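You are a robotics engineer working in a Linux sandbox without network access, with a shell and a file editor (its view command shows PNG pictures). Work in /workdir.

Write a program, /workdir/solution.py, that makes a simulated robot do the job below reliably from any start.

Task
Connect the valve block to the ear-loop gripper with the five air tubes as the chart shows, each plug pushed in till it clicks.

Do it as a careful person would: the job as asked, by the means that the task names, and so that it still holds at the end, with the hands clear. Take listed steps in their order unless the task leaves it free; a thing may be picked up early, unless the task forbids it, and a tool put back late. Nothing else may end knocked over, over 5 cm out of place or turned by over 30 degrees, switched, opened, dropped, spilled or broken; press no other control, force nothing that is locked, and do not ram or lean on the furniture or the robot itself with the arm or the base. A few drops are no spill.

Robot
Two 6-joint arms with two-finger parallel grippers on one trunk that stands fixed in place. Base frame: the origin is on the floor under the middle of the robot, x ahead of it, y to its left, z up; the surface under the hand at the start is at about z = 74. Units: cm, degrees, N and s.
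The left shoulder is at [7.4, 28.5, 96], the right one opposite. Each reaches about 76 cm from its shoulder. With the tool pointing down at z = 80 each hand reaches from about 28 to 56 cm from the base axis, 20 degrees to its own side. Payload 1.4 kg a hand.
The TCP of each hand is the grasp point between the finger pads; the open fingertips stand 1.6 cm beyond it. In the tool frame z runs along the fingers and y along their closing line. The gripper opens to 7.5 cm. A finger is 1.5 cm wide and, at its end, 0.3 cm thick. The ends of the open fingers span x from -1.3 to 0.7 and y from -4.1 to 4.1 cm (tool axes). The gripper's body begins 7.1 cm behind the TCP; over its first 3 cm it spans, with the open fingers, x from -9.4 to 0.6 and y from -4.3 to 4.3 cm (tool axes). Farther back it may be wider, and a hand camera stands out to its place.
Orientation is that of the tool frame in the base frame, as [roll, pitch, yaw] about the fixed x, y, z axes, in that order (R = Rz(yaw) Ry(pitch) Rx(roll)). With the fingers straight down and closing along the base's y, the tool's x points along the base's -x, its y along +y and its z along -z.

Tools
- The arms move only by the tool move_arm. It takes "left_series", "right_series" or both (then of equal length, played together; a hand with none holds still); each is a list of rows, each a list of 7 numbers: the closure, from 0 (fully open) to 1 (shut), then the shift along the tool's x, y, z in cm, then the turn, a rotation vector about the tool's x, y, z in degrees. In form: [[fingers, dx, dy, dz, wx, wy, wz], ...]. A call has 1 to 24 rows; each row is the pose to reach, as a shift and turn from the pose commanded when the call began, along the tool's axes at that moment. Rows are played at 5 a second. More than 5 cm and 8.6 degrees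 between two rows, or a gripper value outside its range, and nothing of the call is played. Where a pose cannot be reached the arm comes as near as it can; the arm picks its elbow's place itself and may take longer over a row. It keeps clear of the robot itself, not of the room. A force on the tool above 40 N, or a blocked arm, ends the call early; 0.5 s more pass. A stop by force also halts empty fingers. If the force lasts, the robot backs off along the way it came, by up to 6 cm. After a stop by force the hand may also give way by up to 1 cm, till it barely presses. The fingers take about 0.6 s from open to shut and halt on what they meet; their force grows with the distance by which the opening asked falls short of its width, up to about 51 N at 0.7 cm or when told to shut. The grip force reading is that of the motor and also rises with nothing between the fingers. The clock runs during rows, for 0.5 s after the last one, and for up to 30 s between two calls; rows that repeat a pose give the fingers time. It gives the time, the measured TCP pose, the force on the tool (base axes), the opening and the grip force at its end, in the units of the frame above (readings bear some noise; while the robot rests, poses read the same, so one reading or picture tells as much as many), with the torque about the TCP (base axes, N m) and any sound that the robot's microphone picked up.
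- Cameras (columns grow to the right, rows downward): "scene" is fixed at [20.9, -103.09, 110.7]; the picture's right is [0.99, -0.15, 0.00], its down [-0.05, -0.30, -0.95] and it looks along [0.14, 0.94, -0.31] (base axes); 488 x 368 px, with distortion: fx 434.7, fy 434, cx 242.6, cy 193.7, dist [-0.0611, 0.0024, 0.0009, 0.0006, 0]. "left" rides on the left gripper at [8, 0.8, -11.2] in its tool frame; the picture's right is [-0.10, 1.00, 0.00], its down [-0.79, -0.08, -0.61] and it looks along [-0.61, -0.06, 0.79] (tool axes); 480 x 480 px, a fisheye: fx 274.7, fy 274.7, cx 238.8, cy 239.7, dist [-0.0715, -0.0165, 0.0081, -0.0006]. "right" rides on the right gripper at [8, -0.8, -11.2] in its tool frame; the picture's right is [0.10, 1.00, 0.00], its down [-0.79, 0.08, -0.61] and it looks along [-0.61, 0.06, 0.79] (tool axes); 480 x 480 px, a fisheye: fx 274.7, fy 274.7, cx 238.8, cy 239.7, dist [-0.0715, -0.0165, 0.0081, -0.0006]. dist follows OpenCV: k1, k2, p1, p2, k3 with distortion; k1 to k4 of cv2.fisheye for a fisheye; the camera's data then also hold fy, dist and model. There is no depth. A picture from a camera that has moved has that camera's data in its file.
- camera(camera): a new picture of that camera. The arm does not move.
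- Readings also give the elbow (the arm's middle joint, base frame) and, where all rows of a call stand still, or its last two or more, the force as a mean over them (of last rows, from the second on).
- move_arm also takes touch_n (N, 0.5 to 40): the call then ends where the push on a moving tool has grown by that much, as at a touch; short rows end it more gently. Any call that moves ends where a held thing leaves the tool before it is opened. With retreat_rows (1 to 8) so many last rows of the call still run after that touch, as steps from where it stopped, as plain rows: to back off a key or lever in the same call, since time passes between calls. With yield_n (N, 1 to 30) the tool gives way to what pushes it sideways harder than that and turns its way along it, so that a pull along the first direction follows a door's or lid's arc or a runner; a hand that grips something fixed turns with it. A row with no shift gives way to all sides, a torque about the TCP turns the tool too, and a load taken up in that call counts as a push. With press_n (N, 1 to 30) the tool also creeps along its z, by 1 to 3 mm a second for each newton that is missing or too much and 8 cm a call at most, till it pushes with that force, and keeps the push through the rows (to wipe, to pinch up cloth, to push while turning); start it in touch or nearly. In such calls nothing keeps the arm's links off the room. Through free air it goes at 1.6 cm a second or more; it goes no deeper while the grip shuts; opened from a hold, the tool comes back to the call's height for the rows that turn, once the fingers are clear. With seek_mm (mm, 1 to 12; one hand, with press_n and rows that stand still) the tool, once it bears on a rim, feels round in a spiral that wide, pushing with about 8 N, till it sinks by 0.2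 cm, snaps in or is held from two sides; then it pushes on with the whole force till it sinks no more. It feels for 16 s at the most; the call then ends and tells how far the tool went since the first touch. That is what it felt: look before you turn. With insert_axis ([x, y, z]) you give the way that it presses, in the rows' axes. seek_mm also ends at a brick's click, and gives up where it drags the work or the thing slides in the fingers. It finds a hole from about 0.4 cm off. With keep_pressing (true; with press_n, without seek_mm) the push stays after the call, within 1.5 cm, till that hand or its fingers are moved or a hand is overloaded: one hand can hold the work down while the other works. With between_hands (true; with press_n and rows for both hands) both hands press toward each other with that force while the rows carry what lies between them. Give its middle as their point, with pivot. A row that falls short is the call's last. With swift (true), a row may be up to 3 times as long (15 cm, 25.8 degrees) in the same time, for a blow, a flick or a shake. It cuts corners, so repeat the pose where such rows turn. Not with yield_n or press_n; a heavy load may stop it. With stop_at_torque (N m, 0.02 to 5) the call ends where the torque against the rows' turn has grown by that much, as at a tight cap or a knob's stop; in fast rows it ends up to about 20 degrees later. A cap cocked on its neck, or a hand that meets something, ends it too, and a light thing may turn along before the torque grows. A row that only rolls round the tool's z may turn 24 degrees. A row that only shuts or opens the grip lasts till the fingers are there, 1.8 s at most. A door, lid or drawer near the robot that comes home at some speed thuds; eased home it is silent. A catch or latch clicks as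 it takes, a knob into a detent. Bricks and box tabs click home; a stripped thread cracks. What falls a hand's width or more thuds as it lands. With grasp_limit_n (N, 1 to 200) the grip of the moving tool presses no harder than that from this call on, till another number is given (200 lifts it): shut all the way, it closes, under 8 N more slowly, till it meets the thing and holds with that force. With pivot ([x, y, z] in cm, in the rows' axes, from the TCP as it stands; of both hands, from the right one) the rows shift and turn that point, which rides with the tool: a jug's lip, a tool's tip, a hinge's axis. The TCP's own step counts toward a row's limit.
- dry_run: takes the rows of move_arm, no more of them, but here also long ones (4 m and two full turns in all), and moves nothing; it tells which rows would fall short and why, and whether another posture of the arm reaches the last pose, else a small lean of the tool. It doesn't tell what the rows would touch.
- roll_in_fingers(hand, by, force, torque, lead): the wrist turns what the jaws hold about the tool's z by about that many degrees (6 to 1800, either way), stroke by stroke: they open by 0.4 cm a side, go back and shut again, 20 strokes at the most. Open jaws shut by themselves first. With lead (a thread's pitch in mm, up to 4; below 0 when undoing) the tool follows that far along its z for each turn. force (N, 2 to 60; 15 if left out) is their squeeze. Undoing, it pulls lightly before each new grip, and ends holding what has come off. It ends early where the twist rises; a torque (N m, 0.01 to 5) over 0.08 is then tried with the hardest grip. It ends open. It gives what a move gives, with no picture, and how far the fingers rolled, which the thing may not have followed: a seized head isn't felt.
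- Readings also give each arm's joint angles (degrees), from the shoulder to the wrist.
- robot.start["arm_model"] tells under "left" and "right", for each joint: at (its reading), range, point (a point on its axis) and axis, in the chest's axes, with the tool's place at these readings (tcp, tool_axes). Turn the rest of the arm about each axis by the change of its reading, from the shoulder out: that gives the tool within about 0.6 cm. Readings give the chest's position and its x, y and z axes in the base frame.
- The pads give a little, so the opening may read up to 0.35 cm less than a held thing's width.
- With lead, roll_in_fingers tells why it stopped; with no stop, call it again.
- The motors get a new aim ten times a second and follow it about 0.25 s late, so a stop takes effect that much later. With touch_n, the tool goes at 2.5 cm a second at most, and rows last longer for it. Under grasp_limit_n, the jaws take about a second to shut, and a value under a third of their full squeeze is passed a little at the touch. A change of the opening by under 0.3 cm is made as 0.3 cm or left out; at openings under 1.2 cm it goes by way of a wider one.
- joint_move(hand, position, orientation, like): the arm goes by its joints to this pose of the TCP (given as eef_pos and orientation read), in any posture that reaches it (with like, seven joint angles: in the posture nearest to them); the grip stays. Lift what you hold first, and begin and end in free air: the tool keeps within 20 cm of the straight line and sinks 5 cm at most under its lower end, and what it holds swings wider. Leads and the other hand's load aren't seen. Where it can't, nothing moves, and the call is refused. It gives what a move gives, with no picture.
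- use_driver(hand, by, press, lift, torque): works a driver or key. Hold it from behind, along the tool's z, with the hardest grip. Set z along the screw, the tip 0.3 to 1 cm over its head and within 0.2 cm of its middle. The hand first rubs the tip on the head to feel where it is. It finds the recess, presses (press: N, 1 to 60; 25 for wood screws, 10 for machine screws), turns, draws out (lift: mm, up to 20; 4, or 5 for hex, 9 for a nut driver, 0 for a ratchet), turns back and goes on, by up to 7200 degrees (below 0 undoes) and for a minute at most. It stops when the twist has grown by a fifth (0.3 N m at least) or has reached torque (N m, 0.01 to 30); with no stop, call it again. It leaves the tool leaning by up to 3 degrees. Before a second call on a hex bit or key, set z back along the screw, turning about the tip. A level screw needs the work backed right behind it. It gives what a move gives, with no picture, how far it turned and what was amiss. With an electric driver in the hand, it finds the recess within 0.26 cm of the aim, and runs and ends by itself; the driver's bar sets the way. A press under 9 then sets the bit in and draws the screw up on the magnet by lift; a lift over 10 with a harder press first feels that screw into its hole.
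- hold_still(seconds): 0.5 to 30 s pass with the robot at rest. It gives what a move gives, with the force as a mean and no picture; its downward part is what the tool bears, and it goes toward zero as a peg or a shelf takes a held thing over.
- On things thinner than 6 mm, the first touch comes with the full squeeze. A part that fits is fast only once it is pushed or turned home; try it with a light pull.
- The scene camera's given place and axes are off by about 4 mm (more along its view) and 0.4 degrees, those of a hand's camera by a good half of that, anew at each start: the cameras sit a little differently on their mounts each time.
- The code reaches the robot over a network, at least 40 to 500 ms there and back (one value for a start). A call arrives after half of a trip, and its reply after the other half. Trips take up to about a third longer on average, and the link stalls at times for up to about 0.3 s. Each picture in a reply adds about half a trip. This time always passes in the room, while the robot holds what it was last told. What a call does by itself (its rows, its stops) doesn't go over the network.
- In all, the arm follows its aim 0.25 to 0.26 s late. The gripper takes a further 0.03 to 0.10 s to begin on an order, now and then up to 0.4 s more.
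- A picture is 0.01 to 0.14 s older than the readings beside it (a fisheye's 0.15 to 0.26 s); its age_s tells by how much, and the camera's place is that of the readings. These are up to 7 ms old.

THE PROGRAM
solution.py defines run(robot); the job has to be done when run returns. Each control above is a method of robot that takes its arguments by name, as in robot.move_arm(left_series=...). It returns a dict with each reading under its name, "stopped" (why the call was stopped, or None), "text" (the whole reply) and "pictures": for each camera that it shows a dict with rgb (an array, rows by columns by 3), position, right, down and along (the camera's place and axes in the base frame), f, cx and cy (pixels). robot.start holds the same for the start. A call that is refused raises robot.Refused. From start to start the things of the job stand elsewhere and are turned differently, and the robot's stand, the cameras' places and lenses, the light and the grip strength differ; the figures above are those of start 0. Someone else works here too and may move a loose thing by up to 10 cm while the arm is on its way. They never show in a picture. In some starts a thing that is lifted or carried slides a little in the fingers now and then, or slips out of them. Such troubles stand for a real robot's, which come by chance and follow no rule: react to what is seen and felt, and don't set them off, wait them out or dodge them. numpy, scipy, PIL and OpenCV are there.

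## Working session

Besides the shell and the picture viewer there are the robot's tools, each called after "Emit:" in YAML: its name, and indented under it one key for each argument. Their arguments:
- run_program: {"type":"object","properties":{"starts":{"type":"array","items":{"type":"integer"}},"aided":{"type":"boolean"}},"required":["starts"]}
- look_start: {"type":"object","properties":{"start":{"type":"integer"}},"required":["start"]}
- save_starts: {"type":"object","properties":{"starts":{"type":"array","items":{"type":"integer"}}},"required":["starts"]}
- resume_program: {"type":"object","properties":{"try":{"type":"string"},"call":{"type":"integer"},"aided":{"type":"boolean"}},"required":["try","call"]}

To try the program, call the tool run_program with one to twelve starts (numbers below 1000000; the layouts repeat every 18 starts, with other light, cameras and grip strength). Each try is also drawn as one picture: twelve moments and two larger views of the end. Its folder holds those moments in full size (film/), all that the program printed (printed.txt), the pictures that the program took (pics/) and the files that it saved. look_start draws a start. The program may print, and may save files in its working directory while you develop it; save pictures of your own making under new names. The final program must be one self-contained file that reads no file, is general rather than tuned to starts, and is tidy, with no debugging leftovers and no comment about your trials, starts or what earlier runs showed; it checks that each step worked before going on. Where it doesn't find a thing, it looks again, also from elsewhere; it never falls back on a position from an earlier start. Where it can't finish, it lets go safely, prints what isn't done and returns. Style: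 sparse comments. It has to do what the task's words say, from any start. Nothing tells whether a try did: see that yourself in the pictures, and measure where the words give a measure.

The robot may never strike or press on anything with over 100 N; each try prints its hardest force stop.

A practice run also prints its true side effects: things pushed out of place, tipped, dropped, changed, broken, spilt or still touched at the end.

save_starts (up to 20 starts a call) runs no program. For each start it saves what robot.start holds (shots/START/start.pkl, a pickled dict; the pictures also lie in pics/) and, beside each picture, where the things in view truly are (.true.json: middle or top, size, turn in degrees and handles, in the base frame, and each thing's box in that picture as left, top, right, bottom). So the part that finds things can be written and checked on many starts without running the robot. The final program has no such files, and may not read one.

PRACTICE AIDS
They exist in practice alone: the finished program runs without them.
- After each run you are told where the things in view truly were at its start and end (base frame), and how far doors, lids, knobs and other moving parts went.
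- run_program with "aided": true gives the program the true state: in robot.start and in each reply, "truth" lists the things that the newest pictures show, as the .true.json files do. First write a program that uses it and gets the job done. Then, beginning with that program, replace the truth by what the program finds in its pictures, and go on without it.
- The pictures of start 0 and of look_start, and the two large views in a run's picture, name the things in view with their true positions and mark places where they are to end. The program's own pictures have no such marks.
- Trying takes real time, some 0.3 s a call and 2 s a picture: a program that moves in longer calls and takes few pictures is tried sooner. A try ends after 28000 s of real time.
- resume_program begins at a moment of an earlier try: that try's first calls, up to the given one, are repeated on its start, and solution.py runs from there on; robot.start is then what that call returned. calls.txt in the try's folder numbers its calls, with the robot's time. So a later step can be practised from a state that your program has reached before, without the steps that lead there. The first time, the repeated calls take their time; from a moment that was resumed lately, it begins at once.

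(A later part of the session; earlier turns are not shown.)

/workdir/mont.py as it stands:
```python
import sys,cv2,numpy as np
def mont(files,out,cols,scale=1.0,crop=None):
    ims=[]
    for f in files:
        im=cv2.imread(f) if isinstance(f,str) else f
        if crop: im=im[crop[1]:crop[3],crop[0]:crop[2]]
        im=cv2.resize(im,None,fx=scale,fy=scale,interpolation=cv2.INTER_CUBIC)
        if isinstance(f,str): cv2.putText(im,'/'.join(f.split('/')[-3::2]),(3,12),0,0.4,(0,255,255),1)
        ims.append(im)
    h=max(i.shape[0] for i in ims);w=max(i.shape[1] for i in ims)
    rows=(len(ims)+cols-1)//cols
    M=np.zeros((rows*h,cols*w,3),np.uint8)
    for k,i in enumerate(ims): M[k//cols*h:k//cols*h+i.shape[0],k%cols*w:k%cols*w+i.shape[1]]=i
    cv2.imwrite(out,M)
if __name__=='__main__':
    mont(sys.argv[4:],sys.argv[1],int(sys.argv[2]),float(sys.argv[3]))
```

View /workdir/v/a.png

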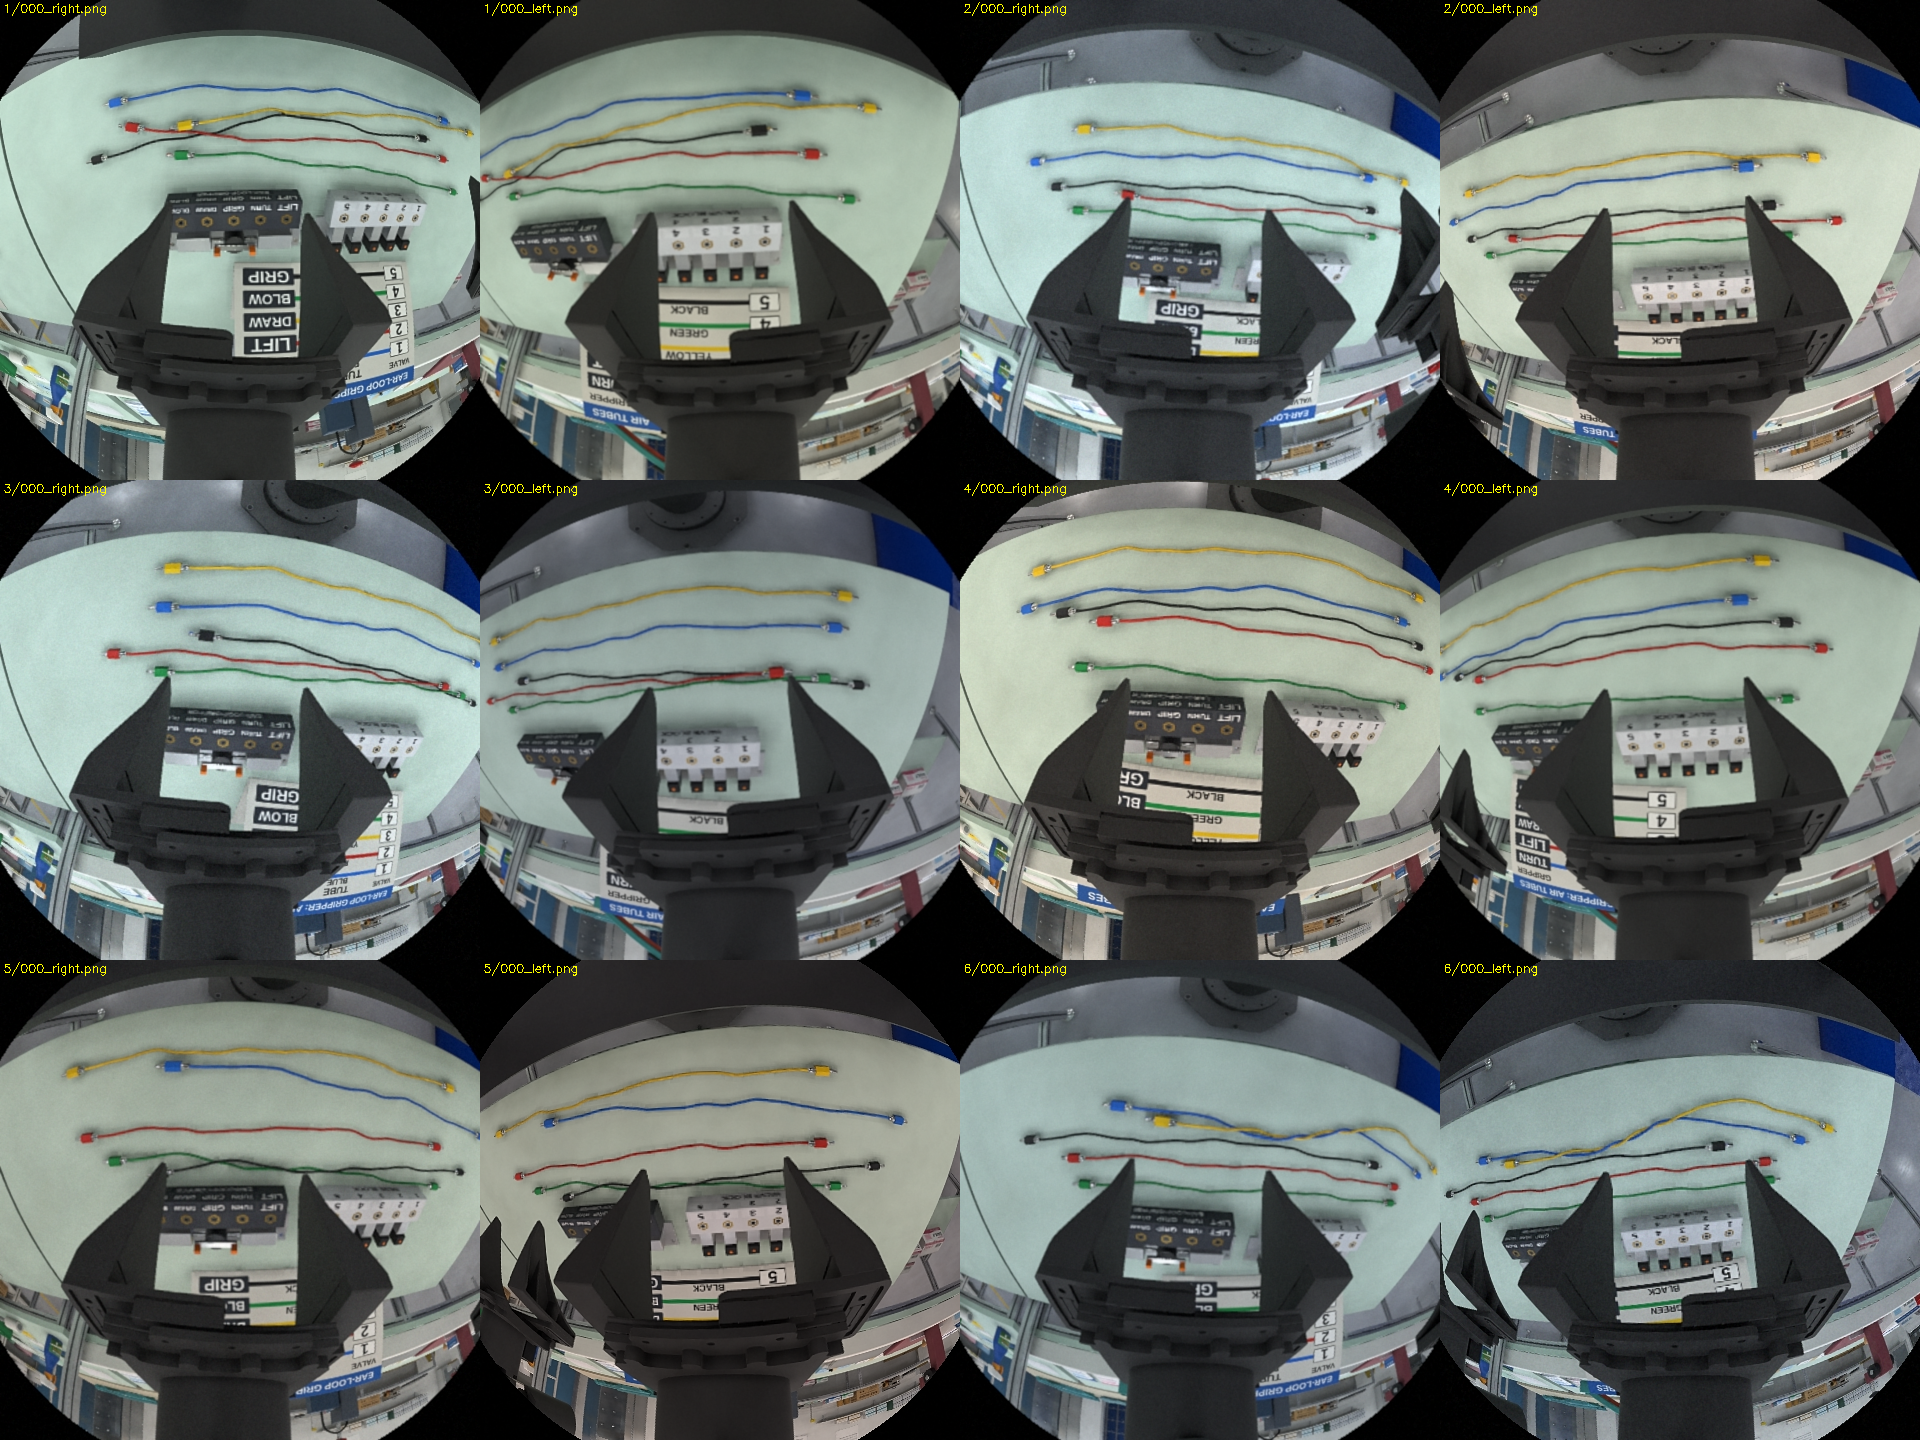

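View /workdir/v/b.png

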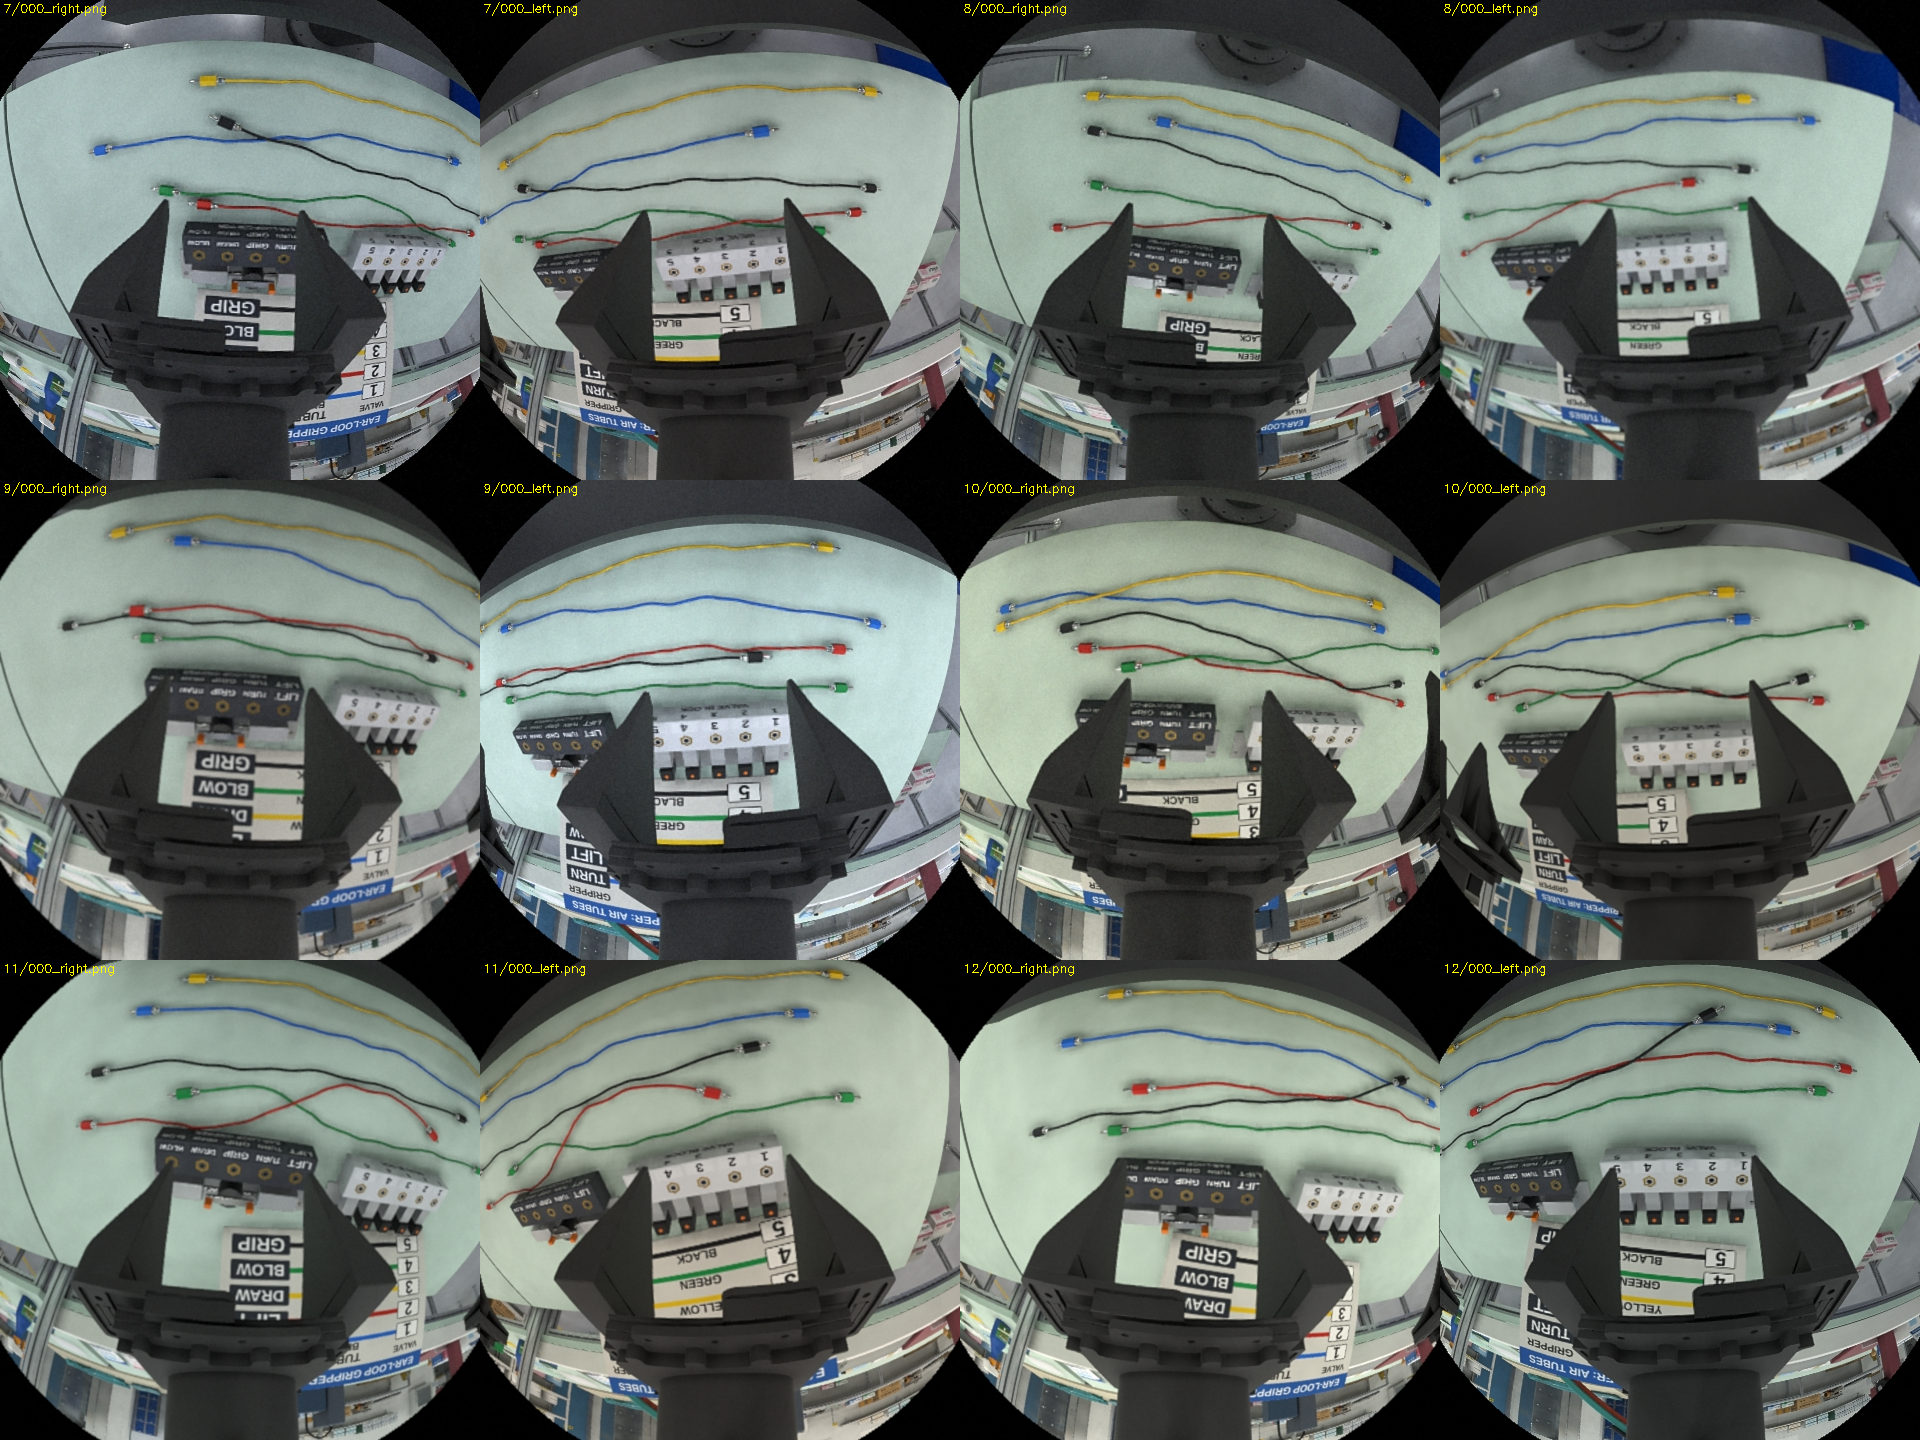

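```bash
cd /workdir; cat > kin.py <<'E'
import numpy as np
from scipy.spatial.transform import Rotation as Rot
def rv(v): return Rot.from_rotvec(v).as_matrix()
def lg(R): return Rot.from_matrix(R).as_rotvec()
def unit(v): v=np.asarray(v,float); return v/np.linalg.norm(v)
def axrot(a,t):
    K=np.array([[0,-a[2],a[1]],[a[2],0,-a[0]],[-a[1],a[0],0]])
    return np.eye(3)+np.sin(t)*K+(1-np.cos(t))*K@K
class Kin:
    def __init__(s,start,side):
        m=start['arm_model'][side]; J=[0,1,3,4,5,6]
        C=np.array(start['chest axes']).T; c=np.array(start['chest position'])
        s.at=np.array(m['at'])[J]; s.rng=np.array(m['range'])[J]
        s.pt=np.array(m['point'])[J]@C.T+c; s.ax=np.array([unit(C@m['axis'][j]) for j in J])
        s.p0=C@m['tcp']+c; U,_,V=np.linalg.svd(C@np.array(m['tool_axes']).T); s.R0=U@V
    def fk(s,q):
        R=np.eye(3); t=np.zeros(3); P=[];A=[]
        for j in range(6):
            P.append(R@s.pt[j]+t); A.append(R@s.ax[j])
            Q=axrot(s.ax[j],np.radians(q[j]-s.at[j])); t=t+R@(s.pt[j]-Q@s.pt[j]); R=R@Q
        return R@s.p0+t,R@s.R0,np.array(P),np.array(A)
    def ik(s,p,R,q=None,n=60):
        q=np.array(s.at if q is None else q,float)
        for _ in range(n):
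            p1,R1,P,A=s.fk(q)
            e=np.r_[p-p1,15*lg(R@R1.T)]
            if np.linalg.norm(e)<0.02: break
            Jm=np.r_[np.cross(A,p1-P).T,15*A.T]
            d=np.degrees(np.linalg.solve(Jm.T@Jm+1.0*np.eye(6),Jm.T@e))
            q=np.clip(q+d*min(1,20/np.abs(d).max()),s.rng[:,0]-60,s.rng[:,1]+60)
        return q,np.linalg.norm(e),np.minimum(q-s.rng[:,0],s.rng[:,1]-q).min()
U=np.array([0,0,1.])
def frame(z,x): return np.c_[x,np.cross(z,x),z]
def pickR(hd,phi):
    h=np.array([np.cos(np.radians(hd)),np.sin(np.radians(hd)),0]); c,s=np.cos(np.radians(phi)),np.sin(np.radians(phi))
    return frame(c*h-s*U,s*h+c*U)
def insR(hd,phi):
    h=np.array([np.cos(np.radians(hd)),np.sin(np.radians(hd)),0]); c,s=np.cos(np.radians(phi)),np.sin(np.radians(phi))
    return frame(s*h-c*U,-c*h-s*U)
E
python3 - <<'E'
from kin import *
import pickle
np.set_printoptions(precision=0,suppress=True,linewidth=200)
d=pickle.load(open('shots/0/start.pkl','rb'))
K={s:Kin(d,s) for s in ('left','right')}
k=K['left']
print(k.fk(k.at)[:2])
for phi in (55,):
  for x in (17,24,32,40,48):
    for y in (0,10,20,30,38,56):
        q,e,m=k.ik(np.array([x,y,76.]),pickR(90,phi))
        print(phi,x,y,q,round(e,2),round(m))
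for hd in (0,-20,-40):
  for x in (43,50,57):
    for y in (-8,5,20):
        q,e,m=k.ik(np.array([x,y,80.]),insR(hd,55))
        print('ins',hd,x,y,q,round(e,2),round(m))
E
```

```text
(array([27.,  2., 97.]), array([[-1.,  0.,  0.],
       [ 0.,  1., -0.],
       [-0., -0., -1.]]))
55 17 0 [ 76.  69.  64.  81.  98. -12.] 0.0 7
55 17 10 [ 72.  51. 102.  60. 100. -15.] 0.0 28
55 17 20 [ 65.  40. 129.  43. 104. -21.] 0.0 45
55 17 30 [ 50.  32. 151.  25. 112. -35.] 0.01 24
55 17 38 [ 25.  28. 166.   3. 121. -60.] 0.01 9
55 17 56 [ -49.   30.  168.  -46.  112. -145.] 0.02 -27
55 24 0 [ 67.  75.  52.  87. 103. -19.] 0.0 1
55 24 10 [ 61.  55.  93.  63. 106. -24.] 0.0 25
55 24 20 [ 52.  43. 120.  46. 111. -33.] 0.02 42
55 24 30 [ 36.  34. 140.  28. 118. -48.] 0.02 35
55 24 38 [ 16.  29. 153.   9. 124. -71.] 0.02 22
55 24 56 [ -35.   30.  154.  -27.  118. -131.] 0.02 -13
55 32 0 [ 59.  92.  14. 103. 107. -27.] 0.37 -15
55 32 10 [ 52.  62.  78.  69. 111. -33.] 0.02 19
55 32 20 [ 42.  49. 105.  51. 115. -43.] 0.0 37
55 32 30 [ 27.  40. 124.  33. 121. -58.] 0.0 51
55 32 38 [ 11.  35. 134.  18. 124. -76.] 0.0 41
55 32 56 [ -26.   35.  136.   -9.  121. -121.] 0.0 -3
55 40 0 [ 52.  94.   9. 101. 111. -35.] 3.58 -13
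55 40 10 [ 44.  74.  52.  80. 114. -40.] 0.01 8
55 40 20 [ 34.  58.  85.  58. 118. -50.] 0.02 30
55 40 30 [ 21.  49. 104.  41. 122. -65.] 0.0 47
55 40 38 [  9.  44. 114.  28. 125. -80.] 0.0 38
55 40 56 [ -21.   44.  115.    7.  122. -115.] 0.02 3
55 48 0 [ 46.  95.   5.  97. 115. -43.] 7.06 -9
55 48 10 [ 38.  90.  18.  93. 117. -48.] 2.05 -5
55 48 20 [ 29.  72.  55.  72. 120. -56.] 0.0 16
55 48 30 [ 17.  61.  79.  53. 123. -69.] 0.01 35
55 48 38 [  7.  56.  89.  41. 125. -82.] 0.0 36
55 48 56 [ -17.   55.   90.   23.  123. -110.] 0.01 8
ins 0 43 -8 [ 56.  47.  94.   0. 133.  40.] 0.01 45
ins 0 43 5 [ 44.  31. 126. -23. 125.  29.] 0.01 49
ins 0 43 20 [ 21.  21. 148. -43. 107.  12.] 0.0 27
ins 0 50 -8 [ 49.  54.  80.   3. 128.  33.] 0.01 50
ins 0 50 5 [ 37.  39. 112. -20. 120.  24.] 0.0 58
ins 0 50 20 [ 17.  30. 132. -36. 104.  10.] 0.0 43
ins 0 57 -8 [ 44.  66.  58.  10. 124.  29.] 0.01 52
ins 0 57 5 [ 32.  48.  94. -13. 116.  20.] 0.0 62
ins 0 57 20 [ 14.  39. 114. -27. 101.   8.] 0.0 61
ins -20 43 -8 [ 52.  42. 106. -19. 116.  20.] 0.0 62
ins -20 43 5 [ 39.  29. 133. -36. 105.  11.] 0.0 42
ins -20 43 20 [ 13.  21. 150. -46.  84.  -4.] 0.0 25
ins -20 50 -8 [ 46.  50.  92. -14. 111.  15.] 0.0 67
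ins -20 50 5 [ 32.  37. 118. -29. 100.   7.] 0.0 57
ins -20 50 20 [ 10.  30. 133. -37.  82.  -6.] 0.01 42
ins -20 57 -8 [ 40.  60.  72.  -5. 106.  12.] 0.0 58
ins -20 57 5 [ 28.  46. 100. -21.  96.   4.] 0.02 67
ins -20 57 20 [  9.  39. 114. -28.  81.  -7.] 0.0 60
ins -40 43 -8 [ 47.  40. 111. -27.  96.   4.] 0.0 61
ins -40 43 5 [ 32.  29. 134. -38.  83.  -5.] 0.01 41
ins -40 43 20 [  6.  22. 146. -37.  63. -21.] 0.02 29
ins -40 50 -8 [ 41.  48.  96. -19.  91.   1.] 0.02 69
ins -40 50 5 [ 27.  37. 118. -29.  79.  -8.] 0.0 57
ins -40 50 20 [  5.  31. 128. -28.  62. -22.] 0.01 47
ins -40 57 -8 [36. 59. 75. -8. 87. -2.] 0.01 59
ins -40 57 5 [ 23.  47.  98. -19.  76. -10.] 0.0 69
ins -40 57 20 [  4.  41. 108. -18.  61. -23.] 0.0 59
```

```bash
cd /workdir; cat > dev.py <<'E'
import numpy as np, pickle, time
from kin import *
np.set_printoptions(precision=2,suppress=True,linewidth=200)
class Bot:
    def __init__(s,robot):
        s.r=robot; s.last=robot.start; s.grip={'left':0.,'right':0.}; s.log=[]; s.n=0
    def pose(s,side):
        return np.array(s.last[side+'_eef_pos']),Rot.from_euler('xyz',s.last[side+'_orientation'],degrees=True).as_matrix()
    def call(s,name,**kw):
        t=time.time(); r=getattr(s.r,name)(**kw)
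        if 'left_eef_pos' in r: s.last=r
        s.log.append((name,kw,r)); s.dt=time.time()-t
        return r
    def rows(s,side,p,R,grip=None,step=3.0,turn=7.0,hold=0):
        p0,R0=s.pose(side); d=R0.T@(np.asarray(p)-p0); w=np.degrees(lg(R0.T@R))
        n=int(max(1,np.ceil(np.linalg.norm(d)/step),np.ceil(np.linalg.norm(w)/turn)))
        if grip is not None: s.grip[side]=grip
        return [[s.grip[side],*(d*min(k,n)/n),*(w*min(k,n)/n)] for k in range(1,n+1+hold)]
    def go(s,side,p,R,grip=None,step=3.0,turn=7.0,hold=0,**kw):
        rows=s.rows(side,p,R,grip,step,turn,hold)
        r=s.call('move_arm',**{side+'_series':[[float(v) for v in x] for x in rows]},**kw)
        p1,R1=s.pose(side)
        print(side,'go',np.asarray(p),'err',p1-p,np.degrees(lg(R1@R.T)),'F',r[side+'_contact_force'],'w',r[side+'_grip_width'],'stop',r['stopped'],'t',r['t'],'real %.1f'%s.dt,list(r.get('pictures',{})))
        return r
    def cam(s,c):
        r=s.call('camera',camera=c); print('cam',c,'real %.1f'%s.dt); return r['pictures'][c]
    def save(s): pickle.dump(s.log,open('log.pkl','wb'))
E
cat > solution.py <<'E'
import sys; sys.path.insert(0,'/workdir')
from dev import *
def run(robot):
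    b=Bot(robot)
    print(robot.start.keys())
    try:
        D=frame(np.array([0,0,-1.]),np.array([-1.,0,0]))
        r=b.go('right',[34,-22,95],insR(0,25)); print(r['text']); print(r.keys())
        b.cam('right')
        b.go('left',[36,5,92],insR(0,25)); b.cam('left')
        b.go('left',[42,5,85],insR(0,45)); b.cam('left')
        b.go('right',[42,-22,85],insR(0,45)); b.cam('right')
        b.go('left',[31,18,90],insR(0,0))
        b.go('left',[31.1,17.9,84],pickR(87,55)); b.go('left',[31.1,17.9,84],pickR(87,55));b.cam('left')
        r=b.go('left',[31.1,17.9,78],pickR(87,55),grip=0.55); b.cam('left'); print(r['text'])
        r=b.cam('scene')
        print(b.log[-1][2]['text'])
    finally: b.save()
E
```

```text
(no output)
```

Emit:
run_program:
  starts: [0]
  aided: true

```text
start 0: the program ran to its end; ended at 15 s after 15 calls; force stops 0; side effects: none; picture: runs/002_start0/film.png
truly, at the start (base frame, cm): blue air tube middle [29.8, -10.8, 74.3]; blue plug middle [31.1, 17.9, 74.7], turned -3.0 degrees; blue plug middle [28.6, -39.6, 74.7], turned -4.0 degrees; red air tube middle [37.6, -7.2, 74.3]; red plug middle [40.7, 21.5, 74.7], turned -6.0 degrees; red plug middle [34.6, -35.8, 74.7], turned -6.0 degrees; yellow air tube middle [26.9, -24.8, 74.3]; yellow plug middle [24.7, 4.0, 74.7], turned 5.0 degrees; yellow plug middle [29.2, -53.5, 74.7], turned 4.0 degrees; green air tube middle [40.7, -19.3, 74.3]; green plug middle [42.1, 9.4, 74.7], turned -7.0 degrees; green plug middle [41.0, -48.1, 74.7], turned 1.0 degrees; black air tube middle [39.1, -25.6, 74.3]; black plug middle [39.7, 3.2, 74.7], turned -4.0 degrees; black plug middle [39.3, -54.4, 74.7], turned 0.0 degrees
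truly, at the end (base frame, cm): blue air tube middle [29.8, -10.8, 74.3]; blue plug middle [31.1, 17.9, 74.7], turned -3.0 degrees; blue plug middle [28.6, -39.6, 74.7], turned -4.0 degrees; red air tube middle [37.6, -7.2, 74.3]; red plug middle [40.7, 21.5, 74.7], turned -6.0 degrees; red plug middle [34.6, -35.8, 74.7], turned -6.0 degrees; yellow air tube middle [26.9, -24.8, 74.3]; yellow plug middle [24.7, 4.0, 74.7], turned 5.0 degrees; yellow plug middle [29.2, -53.5, 74.7], turned 4.0 degrees; green air tube middle [40.7, -19.3, 74.3]; green plug middle [42.1, 9.4, 74.7], turned -7.0 degrees; green plug middle [41.0, -48.1, 74.7], turned 1.0 degrees; black air tube middle [39.1, -25.6, 74.3]; black plug middle [39.7, 3.2, 74.7], turned -4.0 degrees; black plug middle [39.3, -54.4, 74.7], turned 0.0 degrees; tube chart middle [74.5, -16.9, 87.3], turned -89.0 degrees
_moment: [0.01, 0.04, 0.07]
right_grip_width: 7.5
right_grasp_force: 0.1
right_joint angles: [18.1, -8.0, 0.0, 120.0, 44.3, 97.2, 16.4]
right_elbow: [4.42, -30.51, 122.09]
right joints allow a turn about the tool's z of: [100.0, -140.0]
chest position: [-0.02, -0.01, 96.01]
chest axes: [[1.0, 0.0, 0.0], [0.0, 1.0, 0.0], [0.0, 0.0, 1.0]]
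dict_keys(['stopped', 'text', 't', 'left_eef_pos', 'left_orientation', 'left_contact_force', 'left_moment', 'left_grip_width', 'left_grasp_force', 'left_joint angles', 'left_elbow', 'right_eef_pos', 'right_orientation', 'right_contact_force', 'right_moment', 'right_grip_width', 'right_grasp_force', 'right_joint angles', 'right_elbow', "right joints allow a turn about the tool's z of", 'chest position', 'chest axes', 'truth', 'pictures'])
cam right real 1.3
left go [36  5 92] err [ 0.03 -0.03 -0.12] [-0.   0.8  0. ] F [3.9, -4.2, 0.5] w 7.5 stop None t 3.1 real 1.0 []
cam left real 1.4
left go [42  5 85] err [ 0.35 -0.28  0.78] [-0.84 -0.9  -0.26] F [-1.8, 1.7, 1.8] w 7.5 stop None t 4.8 real 1.1 []
cam left real 1.3
right go [ 42 -22  85] err [0.31 0.06 0.61] [ 0.35 -0.8   0.06] F [0.3, 0.7, 3.0] w 7.5 stop None t 6.7 real 1.1 []
cam right real 1.6
left go [31 18 90] err [-0.67  0.37 -0.94] [1.6  0.6  0.19] F [-1.4, -0.2, -1.2] w 7.5 stop None t 9.0 real 1.5 []
left go [31.1 17.9 84. ] err [ 0.54 -0.36  0.91] [-1.43 -0.76  0.44] F [-0.7, 0.0, 1.1] w 7.5 stop None t 12.4 real 2.5 []
left go [31.1 17.9 84. ] err [-0.11  0.17 -0.09] [ 0.31  0.23 -0.13] F [-3.3, 2.8, 0.6] w 7.5 stop None t 13.3 real 1.1 []
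cam left real 1.3
left go [31.1 17.9 78. ] err [-0.01 -0.08  0.06] [-0.11 -0.24 -0.27] F [-1.3, 2.4, 2.5] w 3.34 stop None t 14.7 real 0.8 []
cam left real 1.1
t: 14.7
left_eef_pos: [31.09, 17.82, 78.06]
left_orientation: [179.7, -34.9, 86.9]
left_contact_force: [-1.3, 2.4, 2.5]
left_moment: [0.02, 0.03, -0.01]
left_grip_width: 3.34
left_grasp_force: 0.0
left_joint angles: [46.1, 46.1, 0.0, 104.6, 54.5, 114.9, -41.3]
left_elbow: [20.59, 14.8, 114.31]
right_eef_pos: [42.24, -21.98, 85.55]
right_orientation: [179.5, 45.7, 179.6]
right_contact_force: [-0.4, 0.4, 1.7]
right_moment: [-0.01, 0.08, 0.02]
right_grip_width: 7.5
right_grasp_force: 0.0
right_joint angles: [16.1, 5.3, 0.0, 139.9, -9.8, 101.3, 11.7]
right_elbow: [10.3, -28.79, 122.29]
left joints allow a turn about the tool's z of: [70.0, -170.0]
chest position: [-0.02, -0.01, 96.01]
chest axes: [[1.0, 0.0, 0.0], [0.0, 1.0, 0.0], [0.0, 0.0, 1.0]]
cam scene real 1.0
taken
```

```bash
cd /workdir; ls runs/002_start0 runs/002_start0/*/; cat runs/002_start0/calls.txt | cut -c1-200; head -30 runs/002_start0/printed.txt; python3 mont.py v/a.png 2 2 $(ls runs/002_start0/pics/*.png | grep -v 000_ | head -4); python3 mont.py v/b.png 2 2 $(ls runs/002_start0/pics/*.png | tail -3)
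```

```text
runs/002_start0:
calls.txt
film
film.png
log.pkl
pics
printed.txt
solution.py

runs/002_start0/film/:
00_0s.png
01_0s.png
02_7s.png
03_7s.png
04_7s.png
05_12s.png
06_12s.png
07_15s.png
08_15s.png
09_15s.png
10_15s.png
11_15s.png

runs/002_start0/pics/:
000_left.json
000_left.png
000_right.json
000_right.png
000_scene.json
000_scene.png
002_right.json
002_right.png
004_left.json
004_left.png
006_left.json
006_left.png
009_right.json
009_right.png
014_left.json
014_left.png
016_left.json
016_left.png
017_scene.json
017_scene.png
1 1.4 s move_arm
2 1.6 s camera
3 3.1 s move_arm
4 3.3 s camera
5 4.8 s move_arm
6 5.0 s camera
7 6.7 s move_arm
8 6.8 s camera
9 9.0 s move_arm
10 12.4 s move_arm
11 13.3 s move_arm
12 13.4 s camera
13 14.7 s move_arm
14 14.8 s camera
15 15.1 s camera
dict_keys(['stopped', 'text', 't', 'left_eef_pos', 'left_orientation', 'left_contact_force', 'left_moment', 'left_grip_width', 'left_grasp_force', 'left_joint angles', 'left_elbow', 'right_eef_pos', 'right_orientation', 'right_contact_force', 'right_moment', 'right_grip_width', 'right_grasp_force', 'right_joint angles', 'right_elbow', 'chest position', 'chest axes', 'truth', 'pictures', 'arm_model'])
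right go [ 34 -22  95] err [-0.08  0.23 -0.18] [0.18 0.3  0.18] F [1.0, -0.9, -0.3] w 7.5 stop None t 1.4 real 1.0 []
t: 1.4
left_eef_pos: [27.27, 2.39, 97.26]
left_orientation: [-179.8, 0.5, 179.9]
left_contact_force: [0.5, -0.9, -0.2]
left_moment: [-0.04, 0.02, -0.01]
left_grip_width: 7.5
left_grasp_force: 0.1
left_joint angles: [47.2, 22.9, 0.0, 78.5, 78.1, 90.2, 47.1]
left_elbow: [14.3, 21.0, 120.29]
right_eef_pos: [33.92, -21.77, 94.82]
right_orientation: [179.8, 24.7, -179.9]
right_contact_force: [1.0, -0.9, -0.3]
right_moment: [0.01, 0.04, 0.07]
right_grip_width: 7.5
right_grasp_force: 0.1
right_joint angles: [18.1, -8.0, 0.0, 120.0, 44.3, 97.2, 16.4]
right_elbow: [4.42, -30.51, 122.09]
right joints allow a turn about the tool's z of: [100.0, -140.0]
chest position: [-0.02, -0.01, 96.01]
chest axes: [[1.0, 0.0, 0.0], [0.0, 1.0, 0.0], [0.0, 0.0, 1.0]]
dict_keys(['stopped', 'text', 't', 'left_eef_pos', 'left_orientation', 'left_contact_force', 'left_moment', 'left_grip_width', 'left_grasp_force', 'left_joint angles', 'left_elbow', 'right_eef_pos', 'right_orientation', 'right_contact_force', 'right_moment', 'right_grip_width', 'right_grasp_force', 'right_joint angles', 'right_elbow', "right joints allow a turn about the tool's z of", 'chest position', 'chest axes', 'truth', 'pictures'])
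cam right real 1.3
left go [36  5 92] err [ 0.03 -0.03 -0.12] [-0.   0.8  0. ] F [3.9, -4.2, 0.5] w 7.5 stop None t 3.1 real 1.0 []
cam left real 1.4
left go [42  5 85] err [ 0.35 -0.28  0.78] [-0.84 -0.9  -0.26] F [-1.8, 1.7, 1.8] w 7.5 stop None t 4.8 real 1.1 []
cam left real 1.3
right go [ 42 -22  85] err [0.31 0.06 0.61] [ 0.35 -0.8   0.06] F [0.3, 0.7, 3.0] w 7.5 stop None t 6.7 real 1.1 []
cam right real 1.6
```

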